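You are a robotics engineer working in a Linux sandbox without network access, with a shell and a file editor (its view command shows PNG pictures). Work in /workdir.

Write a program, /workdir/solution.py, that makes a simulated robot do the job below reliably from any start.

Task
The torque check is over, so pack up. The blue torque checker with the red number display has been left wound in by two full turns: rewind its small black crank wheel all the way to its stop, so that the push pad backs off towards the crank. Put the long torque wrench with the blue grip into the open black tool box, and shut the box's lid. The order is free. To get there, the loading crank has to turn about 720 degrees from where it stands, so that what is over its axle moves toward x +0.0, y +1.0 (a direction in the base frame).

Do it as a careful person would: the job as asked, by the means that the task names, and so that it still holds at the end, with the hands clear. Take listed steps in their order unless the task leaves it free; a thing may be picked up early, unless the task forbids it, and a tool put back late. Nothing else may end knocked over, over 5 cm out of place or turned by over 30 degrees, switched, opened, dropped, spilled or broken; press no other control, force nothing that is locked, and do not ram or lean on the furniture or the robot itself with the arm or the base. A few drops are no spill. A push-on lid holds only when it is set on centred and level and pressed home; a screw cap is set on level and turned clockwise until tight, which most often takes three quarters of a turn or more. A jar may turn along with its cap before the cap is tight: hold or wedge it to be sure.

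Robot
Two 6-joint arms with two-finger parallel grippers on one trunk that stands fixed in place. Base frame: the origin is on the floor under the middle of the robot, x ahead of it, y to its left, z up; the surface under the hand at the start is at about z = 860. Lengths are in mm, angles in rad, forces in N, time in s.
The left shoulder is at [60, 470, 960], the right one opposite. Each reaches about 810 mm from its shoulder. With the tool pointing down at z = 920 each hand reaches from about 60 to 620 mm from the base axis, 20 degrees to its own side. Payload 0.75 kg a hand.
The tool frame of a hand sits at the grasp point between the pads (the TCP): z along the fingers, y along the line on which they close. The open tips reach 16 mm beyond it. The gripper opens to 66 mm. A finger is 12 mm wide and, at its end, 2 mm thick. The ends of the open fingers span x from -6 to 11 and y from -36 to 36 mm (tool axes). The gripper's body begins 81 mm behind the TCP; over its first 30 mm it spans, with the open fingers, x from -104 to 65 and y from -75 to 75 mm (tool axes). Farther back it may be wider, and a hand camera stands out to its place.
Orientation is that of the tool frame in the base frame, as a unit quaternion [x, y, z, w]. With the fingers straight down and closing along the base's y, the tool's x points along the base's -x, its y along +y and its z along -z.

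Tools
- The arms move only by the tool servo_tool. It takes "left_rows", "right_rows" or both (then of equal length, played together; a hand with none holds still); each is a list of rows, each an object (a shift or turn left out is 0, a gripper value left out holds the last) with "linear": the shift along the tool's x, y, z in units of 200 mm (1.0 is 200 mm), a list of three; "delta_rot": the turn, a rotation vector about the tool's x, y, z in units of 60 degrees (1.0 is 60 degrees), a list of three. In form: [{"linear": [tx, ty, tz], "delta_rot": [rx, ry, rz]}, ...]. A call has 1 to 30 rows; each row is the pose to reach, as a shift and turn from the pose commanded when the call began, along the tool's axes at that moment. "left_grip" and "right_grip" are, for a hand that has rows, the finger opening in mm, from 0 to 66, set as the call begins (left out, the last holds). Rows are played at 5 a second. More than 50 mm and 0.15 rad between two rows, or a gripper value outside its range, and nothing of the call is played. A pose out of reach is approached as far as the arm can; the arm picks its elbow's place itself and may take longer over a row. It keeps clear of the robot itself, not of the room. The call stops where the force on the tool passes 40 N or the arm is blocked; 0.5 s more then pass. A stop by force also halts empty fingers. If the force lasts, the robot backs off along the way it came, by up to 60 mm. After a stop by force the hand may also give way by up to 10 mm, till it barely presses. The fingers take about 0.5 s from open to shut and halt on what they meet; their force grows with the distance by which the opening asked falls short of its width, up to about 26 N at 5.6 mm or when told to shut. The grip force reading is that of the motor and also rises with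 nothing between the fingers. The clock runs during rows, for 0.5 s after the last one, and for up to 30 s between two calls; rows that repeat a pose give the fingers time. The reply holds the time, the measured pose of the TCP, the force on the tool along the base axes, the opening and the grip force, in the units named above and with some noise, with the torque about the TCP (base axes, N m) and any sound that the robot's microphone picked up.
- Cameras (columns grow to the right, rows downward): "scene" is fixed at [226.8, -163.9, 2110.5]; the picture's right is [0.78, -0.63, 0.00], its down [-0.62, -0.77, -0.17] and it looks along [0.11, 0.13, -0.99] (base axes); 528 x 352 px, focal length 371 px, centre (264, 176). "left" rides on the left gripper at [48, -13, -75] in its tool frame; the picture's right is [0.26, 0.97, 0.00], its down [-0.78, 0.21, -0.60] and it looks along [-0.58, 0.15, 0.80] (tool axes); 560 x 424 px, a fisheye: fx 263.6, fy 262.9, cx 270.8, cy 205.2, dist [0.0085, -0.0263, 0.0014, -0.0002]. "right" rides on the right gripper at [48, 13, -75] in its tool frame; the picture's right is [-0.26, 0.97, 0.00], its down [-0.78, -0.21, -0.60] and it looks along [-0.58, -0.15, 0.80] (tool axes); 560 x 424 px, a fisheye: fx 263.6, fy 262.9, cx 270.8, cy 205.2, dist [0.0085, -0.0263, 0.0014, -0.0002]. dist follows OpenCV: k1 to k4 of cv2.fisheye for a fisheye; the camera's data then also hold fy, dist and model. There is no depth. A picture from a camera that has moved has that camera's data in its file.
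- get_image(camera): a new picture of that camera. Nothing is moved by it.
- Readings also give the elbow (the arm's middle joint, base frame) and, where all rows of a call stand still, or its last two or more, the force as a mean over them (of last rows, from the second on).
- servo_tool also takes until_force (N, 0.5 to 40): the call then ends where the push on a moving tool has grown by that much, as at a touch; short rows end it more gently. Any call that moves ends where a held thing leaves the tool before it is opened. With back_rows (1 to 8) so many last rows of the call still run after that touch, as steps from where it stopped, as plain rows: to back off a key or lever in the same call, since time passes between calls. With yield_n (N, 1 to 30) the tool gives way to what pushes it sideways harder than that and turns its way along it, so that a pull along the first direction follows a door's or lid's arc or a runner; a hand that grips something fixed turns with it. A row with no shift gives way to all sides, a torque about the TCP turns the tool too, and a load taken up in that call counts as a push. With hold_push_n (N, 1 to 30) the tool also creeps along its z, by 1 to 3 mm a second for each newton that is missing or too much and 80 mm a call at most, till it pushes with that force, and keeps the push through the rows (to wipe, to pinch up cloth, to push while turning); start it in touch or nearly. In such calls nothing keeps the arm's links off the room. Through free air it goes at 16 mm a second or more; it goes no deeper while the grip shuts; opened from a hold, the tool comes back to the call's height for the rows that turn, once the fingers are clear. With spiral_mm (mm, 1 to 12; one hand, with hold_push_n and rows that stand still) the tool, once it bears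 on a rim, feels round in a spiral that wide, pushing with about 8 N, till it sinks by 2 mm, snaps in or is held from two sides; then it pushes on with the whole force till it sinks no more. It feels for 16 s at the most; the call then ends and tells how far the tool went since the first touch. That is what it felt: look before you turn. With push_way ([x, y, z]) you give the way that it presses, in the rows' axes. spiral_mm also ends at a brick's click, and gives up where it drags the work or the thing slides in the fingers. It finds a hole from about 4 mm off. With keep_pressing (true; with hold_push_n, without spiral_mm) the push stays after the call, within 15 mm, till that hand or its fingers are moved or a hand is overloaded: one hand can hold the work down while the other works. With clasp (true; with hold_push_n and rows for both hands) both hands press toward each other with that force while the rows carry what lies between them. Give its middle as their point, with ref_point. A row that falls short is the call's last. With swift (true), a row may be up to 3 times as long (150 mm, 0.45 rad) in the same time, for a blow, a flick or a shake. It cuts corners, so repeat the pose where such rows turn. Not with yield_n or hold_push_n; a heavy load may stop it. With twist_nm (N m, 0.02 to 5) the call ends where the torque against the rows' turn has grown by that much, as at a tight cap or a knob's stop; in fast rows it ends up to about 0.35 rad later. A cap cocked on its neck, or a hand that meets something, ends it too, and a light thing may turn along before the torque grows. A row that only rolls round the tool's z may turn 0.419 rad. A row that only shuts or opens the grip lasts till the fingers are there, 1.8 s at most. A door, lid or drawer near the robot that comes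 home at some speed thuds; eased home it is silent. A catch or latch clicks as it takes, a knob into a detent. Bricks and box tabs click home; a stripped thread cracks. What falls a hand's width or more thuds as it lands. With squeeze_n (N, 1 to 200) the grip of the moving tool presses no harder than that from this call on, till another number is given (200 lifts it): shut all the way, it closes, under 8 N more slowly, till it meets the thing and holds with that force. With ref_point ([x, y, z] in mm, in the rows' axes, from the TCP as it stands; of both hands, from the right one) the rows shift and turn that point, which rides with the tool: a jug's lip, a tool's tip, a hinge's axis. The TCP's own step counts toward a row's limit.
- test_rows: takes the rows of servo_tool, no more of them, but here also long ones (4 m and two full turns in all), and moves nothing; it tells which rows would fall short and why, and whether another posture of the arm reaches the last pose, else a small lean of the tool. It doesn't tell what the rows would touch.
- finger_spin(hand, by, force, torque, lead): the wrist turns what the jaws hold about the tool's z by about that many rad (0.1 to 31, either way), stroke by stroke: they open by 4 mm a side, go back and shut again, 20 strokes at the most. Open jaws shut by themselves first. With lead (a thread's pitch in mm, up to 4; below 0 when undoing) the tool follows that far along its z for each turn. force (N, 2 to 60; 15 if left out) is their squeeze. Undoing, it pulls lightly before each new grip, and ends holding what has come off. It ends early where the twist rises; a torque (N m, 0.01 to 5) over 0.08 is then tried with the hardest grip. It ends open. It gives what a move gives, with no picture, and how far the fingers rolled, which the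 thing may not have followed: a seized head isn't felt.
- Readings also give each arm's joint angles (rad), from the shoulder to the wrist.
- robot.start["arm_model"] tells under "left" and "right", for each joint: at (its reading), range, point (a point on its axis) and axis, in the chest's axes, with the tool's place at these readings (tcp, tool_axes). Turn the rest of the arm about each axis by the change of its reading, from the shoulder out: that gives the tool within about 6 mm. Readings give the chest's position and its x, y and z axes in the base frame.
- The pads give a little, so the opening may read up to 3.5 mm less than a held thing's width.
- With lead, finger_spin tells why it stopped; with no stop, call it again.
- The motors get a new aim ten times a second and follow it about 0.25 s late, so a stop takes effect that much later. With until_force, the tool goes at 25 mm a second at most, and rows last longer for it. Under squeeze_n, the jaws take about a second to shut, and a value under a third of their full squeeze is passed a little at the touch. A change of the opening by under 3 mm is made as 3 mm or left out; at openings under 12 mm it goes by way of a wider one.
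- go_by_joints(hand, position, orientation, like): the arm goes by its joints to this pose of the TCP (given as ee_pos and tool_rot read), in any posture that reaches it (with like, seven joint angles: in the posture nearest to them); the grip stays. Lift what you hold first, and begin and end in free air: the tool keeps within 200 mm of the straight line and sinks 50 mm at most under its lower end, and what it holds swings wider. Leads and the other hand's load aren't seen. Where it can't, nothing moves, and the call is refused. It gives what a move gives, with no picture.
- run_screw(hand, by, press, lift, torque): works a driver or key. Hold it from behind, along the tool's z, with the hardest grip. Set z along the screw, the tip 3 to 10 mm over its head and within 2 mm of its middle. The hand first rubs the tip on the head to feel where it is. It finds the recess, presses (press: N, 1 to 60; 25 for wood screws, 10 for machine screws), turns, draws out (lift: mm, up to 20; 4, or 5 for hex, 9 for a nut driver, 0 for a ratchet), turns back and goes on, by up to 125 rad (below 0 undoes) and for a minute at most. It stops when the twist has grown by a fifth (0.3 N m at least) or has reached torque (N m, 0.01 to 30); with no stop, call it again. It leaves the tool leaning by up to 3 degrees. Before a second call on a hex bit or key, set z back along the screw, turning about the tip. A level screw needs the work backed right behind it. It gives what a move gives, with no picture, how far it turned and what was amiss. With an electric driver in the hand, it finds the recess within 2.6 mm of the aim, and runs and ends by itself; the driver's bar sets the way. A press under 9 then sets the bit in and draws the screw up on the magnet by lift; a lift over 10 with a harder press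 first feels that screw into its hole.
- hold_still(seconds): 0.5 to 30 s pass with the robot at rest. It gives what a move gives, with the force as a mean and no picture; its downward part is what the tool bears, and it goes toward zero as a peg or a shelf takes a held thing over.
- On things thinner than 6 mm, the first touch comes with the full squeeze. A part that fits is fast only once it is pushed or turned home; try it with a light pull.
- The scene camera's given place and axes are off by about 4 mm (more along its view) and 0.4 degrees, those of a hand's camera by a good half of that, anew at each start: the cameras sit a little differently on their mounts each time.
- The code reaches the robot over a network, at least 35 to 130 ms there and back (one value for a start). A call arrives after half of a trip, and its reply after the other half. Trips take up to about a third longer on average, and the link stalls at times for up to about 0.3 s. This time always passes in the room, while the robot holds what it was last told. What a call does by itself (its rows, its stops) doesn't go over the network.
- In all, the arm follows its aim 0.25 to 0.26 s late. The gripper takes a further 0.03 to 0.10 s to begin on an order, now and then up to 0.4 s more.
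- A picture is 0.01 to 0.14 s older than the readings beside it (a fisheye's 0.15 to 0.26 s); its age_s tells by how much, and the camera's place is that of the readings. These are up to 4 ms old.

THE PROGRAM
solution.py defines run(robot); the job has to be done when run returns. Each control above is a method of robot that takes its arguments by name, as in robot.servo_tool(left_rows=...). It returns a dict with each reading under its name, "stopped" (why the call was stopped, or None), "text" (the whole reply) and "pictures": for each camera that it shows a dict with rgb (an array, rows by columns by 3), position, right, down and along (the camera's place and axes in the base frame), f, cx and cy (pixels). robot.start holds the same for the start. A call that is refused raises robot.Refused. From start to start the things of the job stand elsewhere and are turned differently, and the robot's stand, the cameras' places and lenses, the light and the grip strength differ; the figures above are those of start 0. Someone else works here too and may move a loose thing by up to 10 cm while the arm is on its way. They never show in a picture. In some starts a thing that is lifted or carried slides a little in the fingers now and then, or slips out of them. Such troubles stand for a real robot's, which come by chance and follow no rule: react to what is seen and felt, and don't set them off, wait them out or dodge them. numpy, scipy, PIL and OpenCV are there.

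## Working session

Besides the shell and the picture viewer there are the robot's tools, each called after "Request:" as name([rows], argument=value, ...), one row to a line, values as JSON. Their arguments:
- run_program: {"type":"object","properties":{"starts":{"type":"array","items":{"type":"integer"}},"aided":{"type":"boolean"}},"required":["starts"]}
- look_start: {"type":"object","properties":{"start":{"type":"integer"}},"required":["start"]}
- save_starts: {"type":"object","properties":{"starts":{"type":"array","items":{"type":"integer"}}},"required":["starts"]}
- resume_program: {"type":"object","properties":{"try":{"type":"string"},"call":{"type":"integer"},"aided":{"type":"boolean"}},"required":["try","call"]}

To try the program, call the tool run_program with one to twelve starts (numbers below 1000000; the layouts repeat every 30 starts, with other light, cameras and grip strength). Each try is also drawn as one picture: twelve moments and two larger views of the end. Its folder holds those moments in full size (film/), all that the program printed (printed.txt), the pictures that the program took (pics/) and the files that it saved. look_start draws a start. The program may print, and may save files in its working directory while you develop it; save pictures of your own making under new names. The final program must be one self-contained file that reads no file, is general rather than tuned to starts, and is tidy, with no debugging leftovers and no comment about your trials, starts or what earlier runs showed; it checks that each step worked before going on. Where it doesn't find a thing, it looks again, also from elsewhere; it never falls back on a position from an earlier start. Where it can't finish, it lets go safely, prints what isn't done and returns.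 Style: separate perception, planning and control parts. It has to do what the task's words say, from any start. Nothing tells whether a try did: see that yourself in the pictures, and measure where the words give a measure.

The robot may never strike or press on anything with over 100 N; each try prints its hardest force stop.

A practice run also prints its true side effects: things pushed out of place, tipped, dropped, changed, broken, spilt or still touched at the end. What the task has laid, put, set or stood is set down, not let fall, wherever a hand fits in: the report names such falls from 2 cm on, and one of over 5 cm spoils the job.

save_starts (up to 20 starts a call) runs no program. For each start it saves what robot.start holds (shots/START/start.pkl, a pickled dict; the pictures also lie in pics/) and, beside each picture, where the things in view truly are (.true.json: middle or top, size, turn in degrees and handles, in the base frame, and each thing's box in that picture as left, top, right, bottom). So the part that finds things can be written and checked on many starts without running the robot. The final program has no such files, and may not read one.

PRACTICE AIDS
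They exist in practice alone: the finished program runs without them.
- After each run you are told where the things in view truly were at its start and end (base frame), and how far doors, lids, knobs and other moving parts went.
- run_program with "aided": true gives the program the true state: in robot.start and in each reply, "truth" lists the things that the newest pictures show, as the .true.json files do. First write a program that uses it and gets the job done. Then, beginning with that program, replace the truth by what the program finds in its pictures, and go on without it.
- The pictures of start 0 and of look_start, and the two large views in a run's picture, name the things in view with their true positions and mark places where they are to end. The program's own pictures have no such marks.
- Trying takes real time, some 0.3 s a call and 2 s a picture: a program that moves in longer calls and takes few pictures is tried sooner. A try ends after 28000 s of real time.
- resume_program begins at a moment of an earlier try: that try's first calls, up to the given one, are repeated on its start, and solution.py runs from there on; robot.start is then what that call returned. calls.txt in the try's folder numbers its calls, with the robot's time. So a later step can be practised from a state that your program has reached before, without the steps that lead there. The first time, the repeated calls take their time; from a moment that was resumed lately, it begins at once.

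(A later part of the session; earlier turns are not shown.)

```bash
cd /workdir && sed -n 1,620p /tmp/sol.py
```

```text
"""Packs up a torque checking bench: wrench into the tool box, lid shut, crank wound back.

The file has these parts: geometry, the things' shapes, perception, planning, control and the task itself.
Lengths are in mm and angles in rad, in the robot's base frame. Poses are 4x4 matrices.
"""
from contextlib import contextmanager
from dataclasses import dataclass, replace

import cv2
import numpy as np
from scipy.spatial.transform import Rotation

rad = np.radians
X, Y, Z = np.eye(3)


class Trouble(Exception):
    """A step did not work."""


# ======================================================================================
# Geometry
# ======================================================================================

def unit(v):
    v = np.asarray(v, float)
    return v / np.maximum(np.linalg.norm(v, axis=-1, keepdims=True), 1e-9)


def wrap(angle):
    return (angle + np.pi) % (2 * np.pi) - np.pi


def frame(position=(0, 0, 0), rotation=np.eye(3)):
    """Pose(s) from position(s) and rotation matrix(es)."""
    position, rotation = np.asarray(position, float), np.asarray(rotation, float)
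    pose = np.zeros(np.broadcast_shapes(position.shape[:-1], rotation.shape[:-2]) + (4, 4))
    pose[..., :3, :3], pose[..., :3, 3], pose[..., 3, 3] = rotation, position, 1
    return pose


def spin(vector):
    """Rotation matrix(es) of rotation vector(s)."""
    vector = np.asarray(vector, float)
    return Rotation.from_rotvec(vector.reshape(-1, 3)).as_matrix().reshape(vector.shape + (3,))


def turn(axis, angle):
    """Rotation matrix(es) about one axis."""
    return spin(np.multiply.outer(angle, axis))


def rotation_vector(rotation):
    return Rotation.from_matrix(rotation).as_rotvec()


def carry(pose, points):
    """Points (..., n, 3) given in the frame(s) `pose`, in the parent frame."""
    return points @ np.swapaxes(pose[..., :3, :3], -1, -2) + pose[..., None, :3, 3]


def shifted(pose, offset):
    return frame(pose[..., :3, 3] + offset, pose[..., :3, :3])


def flat_pose(x, y, z, yaw):
    return frame(np.stack(np.broadcast_arrays(x, y, z), -1), turn(Z, yaw))


def heading(pose):
    return np.arctan2(pose[..., 1, 0], pose[..., 0, 0])


def pose_line(start, end, step, step_turn=0.08):
    """Evenly spaced poses after `start`, up to and including `end`."""
    shift = end[:3, 3] - start[:3, 3]
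    swing = rotation_vector(end[:3, :3] @ start[:3, :3].T)
    count = int(max(1, np.ceil(np.linalg.norm(shift) / step), np.ceil(np.linalg.norm(swing) / step_turn)))
    part = np.arange(1, count + 1)[:, None] / count
    return frame(start[:3, 3] + part * shift, spin(part * swing) @ start[:3, :3])


def pose_way(corners, step, step_turn=0.08):
    """Closely spaced poses through the corners, from the first to the last."""
    legs = [pose_line(start, end, step, step_turn) for start, end in zip(corners, corners[1:])]
    return np.concatenate([corners[:1], *legs])


def lattice(*axes):
    """All combinations of the values on the axes, one per row."""
    return np.stack(np.meshgrid(*axes, indexing="ij"), -1).reshape(-1, len(axes))


POINTING_DOWN = np.column_stack([-X, Y, -Z])


# ======================================================================================
# The things of the job: their shapes and where they stand
# ======================================================================================

BENCH = 860.0


def blocks(pose, *extents):
    """Solid blocks given by their (x0, x1, y0, y1, z0, z1) in a frame, as (pose, half size) pairs."""
    spans = np.array(extents, float).reshape(-1, 3, 2)
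    return [(pose @ frame(span.mean(1)), (span[:, 1] - span[:, 0]) / 2) for span in spans]


@dataclass(frozen=True)
class Box:
    """The tool box. Its frame lies on the bench under its middle, y pointing at the hinge.

    The lid's frame lies on the hinge; the shut lid reaches out along -y and rises along z.
    """
    pose: np.ndarray
    lid: float

    HALF_LENGTH, HALF_WIDTH, RIM, FLOOR = 198.0, 102.0, 123.0, 4.0
    FLOOR_HALF_LENGTH, FLOOR_HALF_WIDTH = 188.5, 92.5
    HINGE = np.array([0.0, 106.0, 124.0])
    LID_FRONT, LID_TOP = -209.0, 52.0
    WIDE_OPEN, FALLS_FROM, ON_CATCH = rad([105, 70, 2.2])
    BODY_SOLIDS = 5

    @property
    def is_open(self):
        return self.lid > self.ON_CATCH

    def lid_pose(self, angle=None):
        return self.pose @ frame(self.HINGE, turn(-X, self.lid if angle is None else angle))

    def solids(self):
        a, b, h, front, top = self.HALF_LENGTH, self.HALF_WIDTH, self.RIM, self.LID_FRONT, self.LID_TOP
        body = blocks(self.pose, (-a - 3, a + 3, -b - 5, -b + 3, 0, h), (-a - 3, a + 3, b - 3, b + 3, 0, h),
                      (-a - 3, -a + 3, -b, b, 0, h), (a - 3, a + 3, -b, b, 0, h), (-a, a, -b, b, 0, self.FLOOR))
        lid = blocks(self.lid_pose(), (-a, a, front, 0, top - 4, top), (-a, a, front - 4, front + 3, -6, top - 6),
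                     (-a - 3, -a + 3, front, 0, 0, top), (a - 3, a + 3, front, 0, 0, top),
                     (-a, a, -6, 0, 0, top), (-80, 80, -122, -92, top, top + 35))
        return body + lid

    def holds(self, points):
        """Tells for each point whether it lies within the walls."""
        return (np.abs(carry(np.linalg.inv(self.pose), points)[..., :2]) < (self.HALF_LENGTH, self.HALF_WIDTH)).all(-1)


@dataclass(frozen=True)
class Wrench:
    """The torque wrench. Its frame lies in its middle, x pointing at the blue grip."""
    pose: np.ndarray

    HALF_LENGTH, RADIUS, SHAFT_RADIUS, GRIP_FROM, HEAD_TO = 166.0, 13.0, 8.0, 57.0, -138.0
    BALANCE = 3.0

    def ends(self):
        return carry(self.pose, np.outer([-1, 1], X) * self.HALF_LENGTH)

    def solids(self):
        a, r = self.HALF_LENGTH, self.RADIUS
        return blocks(self.pose, (-a, a, -r, r, -r, r))


@dataclass(frozen=True)
class Checker:
    """The torque checker. Its frame lies on the crank's axle, x pointing along it into the checker.

    The crank's angle counts from the peg being on top, in the sense that winds the pad back.
    """
    pose: np.ndarray

    THROW, PEG_RADIUS, PEG_SPAN = 35.0, 8.0, (-68.0, -16.0)
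    WHEEL_RADIUS, WHEEL_SPAN = 43.4, (-16.0, -5.3)
    PLATE = (39.0, 234.0, -116.0, 375.0, -53.0, -16.7)
    BEARING = (49.0, 77.5, -24.7, 24.7, -16.7, 13.0)
    ANVIL = (126.0, 149.4, -24.7, 24.7, -16.7, 13.0)
    DISPLAY = (175.0, 240.0, 55.0, 285.0, -25.0, 95.0)
    RAILS, RAIL_RADIUS = ((83.4, -6.0), (129.6, -6.0)), 3.1
    AXLE_HEIGHT = 55.0

    @classmethod
    def peg(cls, angle, x):
        """Point(s) on the peg's axis, in the checker's frame."""
        return np.stack(np.broadcast_arrays(x, cls.THROW * np.sin(angle), cls.THROW * np.cos(angle)), -1)

    def solids(self, with_crank=True):
        r = self.WHEEL_RADIUS
        crank = [(self.PEG_SPAN[0], 55, -r, r, -r, r)] if with_crank else []
        return blocks(self.pose, self.PLATE, (49, 160, -45, 345, -25, 25), self.DISPLAY, *crank)

    def surroundings(self):
        """The walls and cabinets behind and beside it."""
        return blocks(self.pose, (275, 2000, -2000, 2000, -500, 2000), (-2000, 2000, 520, 2000, -500, 2000))


BENCH_SOLIDS = blocks(np.eye(4), (-2000, 2000, -2000, 2000, 0, BENCH))


def solids_of(*things):
    """The solids of those things whose place is known."""
    return [solid for thing in things if thing is not None for solid in thing.solids()]


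def alike(one, other):
    """Tells whether two sightings of a thing (None where it was not seen) agree within the cameras' errors."""
    if one is None or other is None:
        return one is other
    return (np.linalg.norm(one.pose[:3, 3] - other.pose[:3, 3]) < 12
            and abs(wrap(heading(one.pose) - heading(other.pose))) < rad(6))


# ======================================================================================
# Perception: outlines of the things are fitted to the edges in the pictures
# ======================================================================================

COOL, BLUE, LIGHT = range(3)
MARK = np.dtype([("at", "f4", 3), ("along", "f4", 3), ("out", "f4", 3), ("faces", "f4", (2, 3)),
                 ("radius", "f4"), ("depth", "f4"), ("shade", "i4"), ("weight", "f4")])


def marks(at, along, out, shade, weight=1.0, faces=0, radius=0, depth=25):
    """Places on an outline where a shade is stronger inside than outside (weaker if weight < 0).

    The outline runs `radius` beside `at`, on the side `out`, and the inside is at least `depth` wide.
    Where the normals of two `faces` are given, it is an outline only while just one of them is seen.
    """
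    made = np.zeros(len(at), MARK)
    for name, value in zip(MARK.names, (at, along, out, faces, radius, depth, shade, weight)):
        made[name] = value
    return made


def edge(start, end, out, shade, count, **options):
    start, end = np.array(start, float), np.array(end, float)
    part = (np.arange(count)[:, None] + 0.5) / count
    return marks(start + part * (end - start), unit(end - start), out, shade, **options)


def rod(start, end, radius, shade, count, **options):
    side, options = np.cross(Z, np.subtract(end, start)), {"radius": radius, "depth": radius, **options}
    return np.concatenate([edge(start, end, way * side, shade, count, **options) for way in (-1, 1)])


def rod_end(middle, radius, facing, shade, count, with_face=True, **options):
    """The round edge at an end of a rod that lies along x; the shade may or may not cover the end's face."""
    radial = turn(X, np.arange(count) * 2 * np.pi / count) @ Z
    faces = np.stack([radial, np.broadcast_to(facing * X if with_face else -Z, radial.shape)], 1)
    return marks(middle + radius * radial, np.cross(X, radial), facing * X + with_face * radial, shade,
                 faces=faces, **options)


def block_outline(extent, shade, spacing, rounding=0.0, **options):
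    low, high = np.reshape(extent, (3, 2)).T + np.array([[rounding], [-rounding]])
    made = []
    for axis, first, second in lattice(range(3), (-1, 1), (-1, 1)):
        faces = np.eye(3)[[axis - 1, axis - 2]] * [[first], [second]]
        start = np.where(faces.sum(0) > 0, high, low)
        length = high[axis] - low[axis]
        made.append(edge(start, start + length * np.eye(3)[axis], faces.sum(0), shade, int(np.ceil(length / spacing)),
                         faces=faces, radius=rounding, **options))
    return np.concatenate(made)


def patch_outline(middle, half_a, half_b, shade, counts, **options):
    """The border of a flat rectangle."""
    sides = ((half_a, half_b, counts[0]), (half_b, half_a, counts[1]))
    return np.concatenate([edge(middle + out - along, middle + out + along, out, shade, count, **options)
                           for along, across, count in sides for out in (-across, across)])


def crosses(eye, points, solids, spheres):
    """Tells for each point whether a solid or a sphere lies between it and the eye."""
    rays, hit = points - eye, np.zeros(len(points), bool)
    for pose, half in solids:
        start, ray = (eye - pose[:3, 3]) @ pose[:3, :3], rays @ pose[:3, :3] + 1e-9
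        near, far = np.sort([(-half - start) / ray, (half - start) / ray], axis=0)
        hit |= np.maximum(near.max(1), 0) < np.minimum(far.min(1), 1)
    offsets = spheres[:, :3] - eye
    part = np.clip(rays @ offsets.T / (rays ** 2).sum(1)[:, None], 0, 1)
    return hit | (np.linalg.norm(part[..., None] * rays[:, None] - offsets, axis=-1) < spheres[:, 3]).any(1)


def white_balanced(rgb):
    """The picture without its colour cast, which shows on the many grey things in a view of the whole scene."""
    red, _, blue = np.moveaxis(cv2.blur(rgb, (3, 3)) + 1, -1, 0)
    ratios, cast = (blue / red)[(red > 25) & (red < 240)], 0.94
    for tolerance in (0.3, 0.15):
        cast = np.median(np.append(ratios[np.abs(np.log(ratios / cast)) < tolerance], cast))
    return rgb * np.float32([cast ** 0.5, 1, cast ** -0.5])


class View:
    """A picture with its camera, and the spheres that cover the robot's own parts in front of it."""
    FISHEYE_CIRCLE = 1.03

    def __init__(self, picture, robot_spheres):
        self.picture, self.robot_spheres = picture, robot_spheres
        self.pose = frame(picture["position"], np.column_stack([picture[k] for k in ("right", "down", "along")]))
        self.fisheye = picture.get("model") == "fisheye"
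        self.reaches, self.sharpness = ((14, 9, 6, 4, 2.5), 2) if self.fisheye else ((4, 3, 2, 1.5), 1.2)
        rgb = picture["rgb"].astype(np.float32)
        rgb = rgb if self.fisheye else white_balanced(rgb)
        self.rgb = rgb = rgb * np.float32(170 / max(np.percentile(rgb.mean(2), 85), 90))
        cool = rgb[..., 2] - rgb[..., 0]
        self.shades = np.stack([cool / 22, np.clip(cool - 4, 0, 50) / 10, np.sqrt(rgb.mean(2)) / 0.9])
        self.blurred = {}

    def pixels(self, points):
        """Columns and rows of points in the camera's frame."""
        x, y, z = np.moveaxis(points, -1, 0)
        camera = self.picture
        if self.fisheye:
            off_axis = np.hypot(x, y) + 1e-6
            angle = np.arctan2(off_axis, z)
            scale = angle * np.polyval([*camera["dist"][::-1], 1], angle ** 2) / off_axis
        else:
            scale = 1 / np.maximum(z, 1)
        return camera["cx"] + camera["f"] * scale * x, camera["cy"] + camera.get("fy", camera["f"]) * scale * y

    def shows(self, column, row):
        height, width = self.shades.shape[1:]
        inside = (column > 1) & (column < width - 2) & (row > 1) & (row < height - 2)
        if self.fisheye:
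            camera = self.picture
            inside &= np.hypot(column - camera["cx"], row - camera["cy"]) < self.FISHEYE_CIRCLE * camera["f"]
        return inside

    def sample(self, shade, column, row, blur):
        if blur not in self.blurred:
            self.blurred[blur] = np.vstack([cv2.GaussianBlur(layer, (0, 0), blur) for layer in self.shades])
        return cv2.remap(self.blurred[blur], np.float32(column), np.float32(row + shade * self.shades.shape[1]),
                         cv2.INTER_LINEAR)

    def look_up(self, layer, points):
        """A layer's values at points in the base frame; 0 outside the picture."""
        column, row = self.pixels(carry(np.linalg.inv(self.pose), points))
        shown = self.shows(column, row)
        return layer[np.int32(row * shown + 0.5), np.int32(column * shown + 0.5)] * shown

    def flanks(self, poses, outline, reach):
        """The pixels `reach` inside and outside each mark for each pose, and the weights of the marks in view."""
        seen = np.float32(np.linalg.inv(self.pose) @ poses)
        axes = np.swapaxes(seen[:, :3, :3], 1, 2)
        rays = outline["at"] + (axes @ seen[:, :3, 3:])[:, None, :, 0]
        across = unit(np.cross(outline["along"], rays)).astype(np.float32)
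        across *= np.where(np.einsum("nmi,mi->nm", across, outline["out"]) < 0, -1, 1)[..., None]
        step = np.linalg.norm(rays, axis=-1) * np.float32(reach / self.picture["f"])
        inside, outside = (np.array(self.pixels((rays + across * (outline["radius"] + offset)[..., None]) @ axes))
                           for offset in (-np.minimum(step, outline["depth"]), step))
        counts = np.einsum("nmi,mki->nmk", rays, outline["faces"]).prod(-1) <= 0
        return inside, outside, counts * self.shows(*inside) * self.shows(*outside) * np.abs(outline["weight"])

    def agreement(self, poses, outline, reach):
        """For each pose and mark: the contrast found within `reach` pixels (-1 to 1), and the mark's weight."""
        *flanks, weight = self.flanks(poses, outline, reach)
        inside, outside = (self.sample(outline["shade"], *pixels, max(0.6, reach / 2.5)) for pixels in flanks)
        contrast = (inside - outside) * np.sign(outline["weight"])
        return contrast / (np.abs(contrast) + 1), weight

    def misses(self, poses, outline, reach):
        """For each pose, by how many pixels the marks miss the edges that lie within `reach` at the first pose."""
        inside, outside, weight = self.flanks(poses, outline, 1)
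        at, normal = (inside + outside) / 2, unit((outside - inside)[:, 0].T).T
        offsets = np.arange(-reach, reach + 0.1, 0.25)
        before, after = (self.sample(outline["shade"], *(at[:, :1] + normal[:, None] * (offsets[:, None] + side)), 0.6)
                         for side in (-0.8, 0.8))
        contrast = (before - after) * np.sign(outline["weight"])
        found = offsets[contrast.argmax(0)]
        clear = (weight[0] > 0) & (contrast.max(0) > 0.4) & (np.abs(found) < reach)
        return (np.einsum("inm,im->nm", at - at[:, :1], normal) - found)[:, clear]

    def unhidden(self, pose, outline, solids):
        """The marks that neither the solids nor the robot hide."""
        eye, points = self.pose[:3, 3], carry(pose, outline["at"])
        points = points + unit(eye - points) * (14 + 1.5 * outline["radius"][:, None])
        return outline[~crosses(eye, points, solids, self.robot_spheres)]


@dataclass(frozen=True)
class Fit:
    """Fitted values, the weight of the marks in view, and how well these agree with the picture."""
    values: np.ndarray
    weight: float
    quality: float

    @property
    def merit(self):
        return self.weight * (self.quality - 0.15)


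def tally(view, poses, outlines, reach):
    """For each guess, its summed agreement and the summed weight; `poses` holds all guesses for each outline."""
    total = np.zeros((2, len(poses[0])))
    for part_poses, outline in zip(poses, outlines):
        if len(outline):
            contrast, weight = view.agreement(part_poses, outline, reach)
            total += (contrast * weight).sum(1), weight.sum(1)
    return total


def likely_guesses(view, model, guesses, spacing, count):
    """The best of many rough guesses, which lie `spacing` apart, and no two of them alike."""
    if not len(guesses):
        return []
    outlines = [outline[::2] for outline in model.outlines]
    score = np.concatenate([tally(view, model.poses(some), outlines, view.reaches[0])[0]
                            for some in np.array_split(guesses, 1 + len(guesses) // 2000)])
    best = []
    for _ in range(count):
        best.append(guesses[np.argmax(score)])
        score[(np.abs(guesses - best[-1]) <= 2.5 * np.array(spacing)).all(1)] = -np.inf
    return best


def visible_outlines(view, model, values):
    solids = model.solids(values)
    return [view.unhidden(pose, outline, solids) for pose, outline in zip(model.poses(values), model.outlines)]


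def rated(view, model, values):
    score, weight = tally(view, model.poses(values[None]), visible_outlines(view, model, values), view.sharpness)[:, 0]
    return Fit(values, weight, score / max(weight, 1))


def close_in(view, model, guess, spread, reaches):
    """Improves a guess by drawing ever closer samples around the best ones so far."""
    rng = np.random.default_rng(0)
    mean, scatter, free = guess, np.diag(spread ** 2), np.count_nonzero(spread)
    count = 250 * free
    for reach in reaches:
        outlines = visible_outlines(view, model, mean)
        for _ in range(2 + free // 2):
            samples = rng.multivariate_normal(mean, scatter, count, method="eigh")
            score = tally(view, model.poses(samples), outlines, reach)[0]
            score -= 0.15 * (((samples - guess) / np.maximum(spread, 1e-9)) ** 2).sum(1)
            best = samples[np.argsort(-score)[:5 * free]]
            scatter = 0.3 * scatter + 0.7 * (best - mean).T @ (best - mean) / len(best)
            mean, count = best.mean(0), 40 * free
    return mean


def snap(view, model, guess, spread, start):
    """Draws the outlines on to the nearest edges by robust least squares, with the guess as a prior."""
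    nudges = np.vstack([np.zeros(len(guess)), 0.01 * np.eye(len(guess))])
    change = (start - guess) / np.maximum(spread, 1e-9)
    for reach in np.repeat(view.reaches[1:], 3):
        parts = zip(model.poses(guess + (change + nudges) * spread),
                    visible_outlines(view, model, guess + change * spread))
        miss = np.hstack([np.empty((len(nudges), 0))]
                         + [view.misses(poses, outline, reach) for poses, outline in parts if len(outline)])
        slope = (miss[1:] - miss[0]) / 0.01
        weighted = slope / (1 + (3 * miss[0] / reach) ** 2)
        change -= np.linalg.solve(weighted @ slope.T + np.eye(len(guess)), weighted @ miss[0] + change)
    return guess + change * spread


def best_fit(view, model, guesses, spread):
    """Fits the model from each guess, whose values may be off by about `spread`, and returns the best fit.

    Blur widens the reach of a fit but hides thin lines, so it is tried both with and without.
    """
    fits, spread = [], np.array(spread, float)
    for guess in np.array(guesses, float):
        starts = [close_in(view, model, guess, spread, reaches) for reaches in (view.reaches, view.reaches[-2:])]
        start = max(starts, key=lambda values: rated(view, model, values).merit)
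        fits.append(rated(view, model, snap(view, model, guess, spread, start)))
    return max(fits, key=lambda fit: fit.merit, default=Fit(None, 0.0, 0.0))


# ---- models: outlines of the things, and their poses for given values ------------------

class OpenBoxModel:
    """Values: x, y, heading, lid angle."""
    LEAST_WEIGHT = 60

    def __init__(self):
        a, b, front, rounding = Box.HALF_LENGTH, Box.HALF_WIDTH, Box.LID_FRONT, 12
        walls = block_outline((-a, a, -b, b, 0, Box.RIM), COOL, 28)
        walls["at"] *= np.where(walls["at"][:, 2:] < 1, (0.985, 0.94, 1), 1)
        body = [walls[(walls["at"][:, 1] < b) | (walls["at"][:, 2] < Box.RIM)],
                patch_outline(Box.FLOOR * Z, Box.FLOOR_HALF_LENGTH * X, Box.FLOOR_HALF_WIDTH * Y, LIGHT, (14, 8))]
        top = block_outline((-a, a, front, 0, -rounding, Box.LID_TOP), COOL, 28, rounding)
        lid = [top[(top["at"][:, 2] > 1) & (top["at"][:, 1] < -rounding - 1)]]
        for way in (-1, 1):
            latch = way * 113
            body.append(rod((latch - 20, -b - 4, 119), (latch + 20, -b - 4, 119), 3, LIGHT, 2))
            lid.append(patch_outline((latch, front - 1, 5.5), 20 * X, 17.5 * Z, LIGHT, (3, 3), weight=1.5, depth=16))
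            lid.append(edge((way * a, -10, 0), (way * a, front + 10, 0), (way, 0, -1), COOL, 7, faces=(way * X, -Z)))
        self.outlines = [np.concatenate(body), np.concatenate(lid)]

    @staticmethod
    def thing(values):
        x, y, yaw, lid = np.moveaxis(values, -1, 0)
        return Box(flat_pose(x, y, BENCH, yaw), np.clip(lid, Box.FALLS_FROM - 0.2, Box.WIDE_OPEN + 0.05))

    def poses(self, values):
        box = self.thing(values)
        return box.pose, box.lid_pose()

    def solids(self, values):
        return self.thing(values).solids()


class ShutBoxModel:
    """Values: as for the open box. Lid and body show as one block, which looks the same from both sides."""
    LEAST_WEIGHT = 35

    def __init__(self):
        a, b, top = Box.HALF_LENGTH, Box.HALF_WIDTH, Box.RIM + Box.LID_TOP
        block = block_outline((-a, a, -b, b, 0, top), COOL, 20, rounding=12)
        block["at"] *= np.where(block["at"][:, 2:] < 13, (0.985, 0.94, 1), 1)
        handle = rod((-65, 0, top + 18), (65, 0, top + 18), 12, LIGHT, 12, weight=-1.3, depth=3)
        self.outlines = [np.concatenate([block[block["along"][:, 2] == 0], handle])]

    @staticmethod
    def thing(values):
        x, y, yaw, _ = np.moveaxis(values, -1, 0)
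        return Box(flat_pose(x, y, BENCH, yaw), Box.ON_CATCH)

    def poses(self, values):
        return [self.thing(values).pose]

    def solids(self, values):
        return []


class WrenchModel:
    """Values: x, y, z, heading and pitch in the frame `base`.

    Chrome is cooler than the bench and lighter than the box. Its flanks mirror the ground, so it looks slim.
    """

    def __init__(self, chrome, around=(), base=np.eye(4)):
        self.around, self.base = list(around), base
        end, grip, head, radius = Wrench.HALF_LENGTH - 2, Wrench.GRIP_FROM, Wrench.HEAD_TO, Wrench.RADIUS - 0.5
        shaft, side = (Wrench.SHAFT_RADIUS - 1, 13) if chrome == COOL else (3.5, 9)
        self.outlines = [np.concatenate([
            rod(grip * X, end * X, radius, BLUE, 10), rod(head * X, grip * X, shaft, chrome, 16),
            rod_end(end * X, radius, 1, BLUE, 12, False), rod_end(grip * X, radius, -1, BLUE, 24, False),
            patch_outline((head - 13, 0, side), side * X, side * Y, chrome, (3, 3), depth=side)])]

    def thing(self, values):
        return Wrench(self.base @ frame(values[..., :3], turn(Z, values[..., 3]) @ turn(Y, values[..., 4])))

    def poses(self, values):
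        return [self.thing(values).pose]

    def solids(self, values):
        return self.around


class CheckerModel:
    """Values: x, y, z, heading."""

    def __init__(self, around):
        self.around = list(around)
        face, back = Checker.WHEEL_SPAN
        outline = [block_outline(Checker.PLATE, COOL, 14)]
        for x, facing, shade in ((face, -1, LIGHT), (back, 1, LIGHT), (back, 1, BLUE)):
            outline.append(rod_end(x * X, Checker.WHEEL_RADIUS, facing, shade, 48, weight=-1.2, depth=8))
        for front, rear, _, half, _, top in (Checker.BEARING, Checker.ANVIL):
            outline.append(patch_outline(((front + rear) / 2, 0, top), (rear - front) / 2 * X, half * Y, BLUE, (4, 6),
                                         weight=-1, depth=14))
        outline += [rod((x, 40, z), (x, 280, z), Checker.RAIL_RADIUS, BLUE, 10, weight=-1) for x, z in Checker.RAILS]
        self.outlines = [np.concatenate(outline)]

    @staticmethod
    def thing(values):
        return Checker(flat_pose(*np.moveaxis(values, -1, 0)))

    def poses(self, values):
        return [self.thing(values).pose]

    def solids(self, values):
        wheel = [(*Checker.WHEEL_SPAN, -y, y, -z, z) for y, z in ((38, 18), (30, 30), (18, 38))]
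        return self.around + blocks(self.thing(values).pose, Checker.BEARING, Checker.ANVIL, Checker.DISPLAY, *wheel)


class Askew:
    """A model as a hand's camera sees it, with three more values: the hand is turned otherwise than it reads."""

    def __init__(self, model, tool):
        self.model, self.outlines, self.pivot = model, model.outlines, tool[:3, 3]

    def skew(self, values):
        return frame(self.pivot, spin(values[..., -3:])) @ frame(-self.pivot)

    def poses(self, values):
        return [self.skew(values) @ pose for pose in self.model.poses(values[..., :-3])]

    def solids(self, values):
        return [(self.skew(values) @ pose, half) for pose, half in self.model.solids(values[:-3])]


# ---- finding things with the scene camera ----------------------------------------------

BENCH_X, BENCH_Y = (200, 760), (-700, 700)


def bench_guesses(view, layer, probes, suits, step, step_turn):
    """The places and headings (x, y, heading) on the bench where a layer's values at the probe points suit."""
    cells, guesses = lattice(np.arange(*BENCH_X, step), np.arange(*BENCH_Y, step), [0]), []
    for yaw in np.arange(0, 2 * np.pi, step_turn):
        values = view.look_up(layer, cells[:, None] + probes @ turn(Z, yaw).T)
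        guesses.append(cells[suits(values)] + yaw * Z)
    return np.vstack(guesses)


def grey_layer(view):
    return (view.shades[COOL] > -1.5) & (view.shades[COOL] < 0.8)


def box_values(box):
    return np.array([*box.pose[:2, 3], heading(box.pose), box.lid])


def fit_shut_box(view, last, guesses, spacing):
    """The shut box has few features, so only a clear sighting moves it from where it `last` stood."""
    model, place = ShutBoxModel(), box_values(last)
    near = (np.linalg.norm(guesses[:, :2] - place[:2], axis=1) < 120) & (np.cos(guesses[:, 2] - place[2]) > 0.8)
    stayed = best_fit(view, model, [place], (5, 5, 0.025, 0))
```

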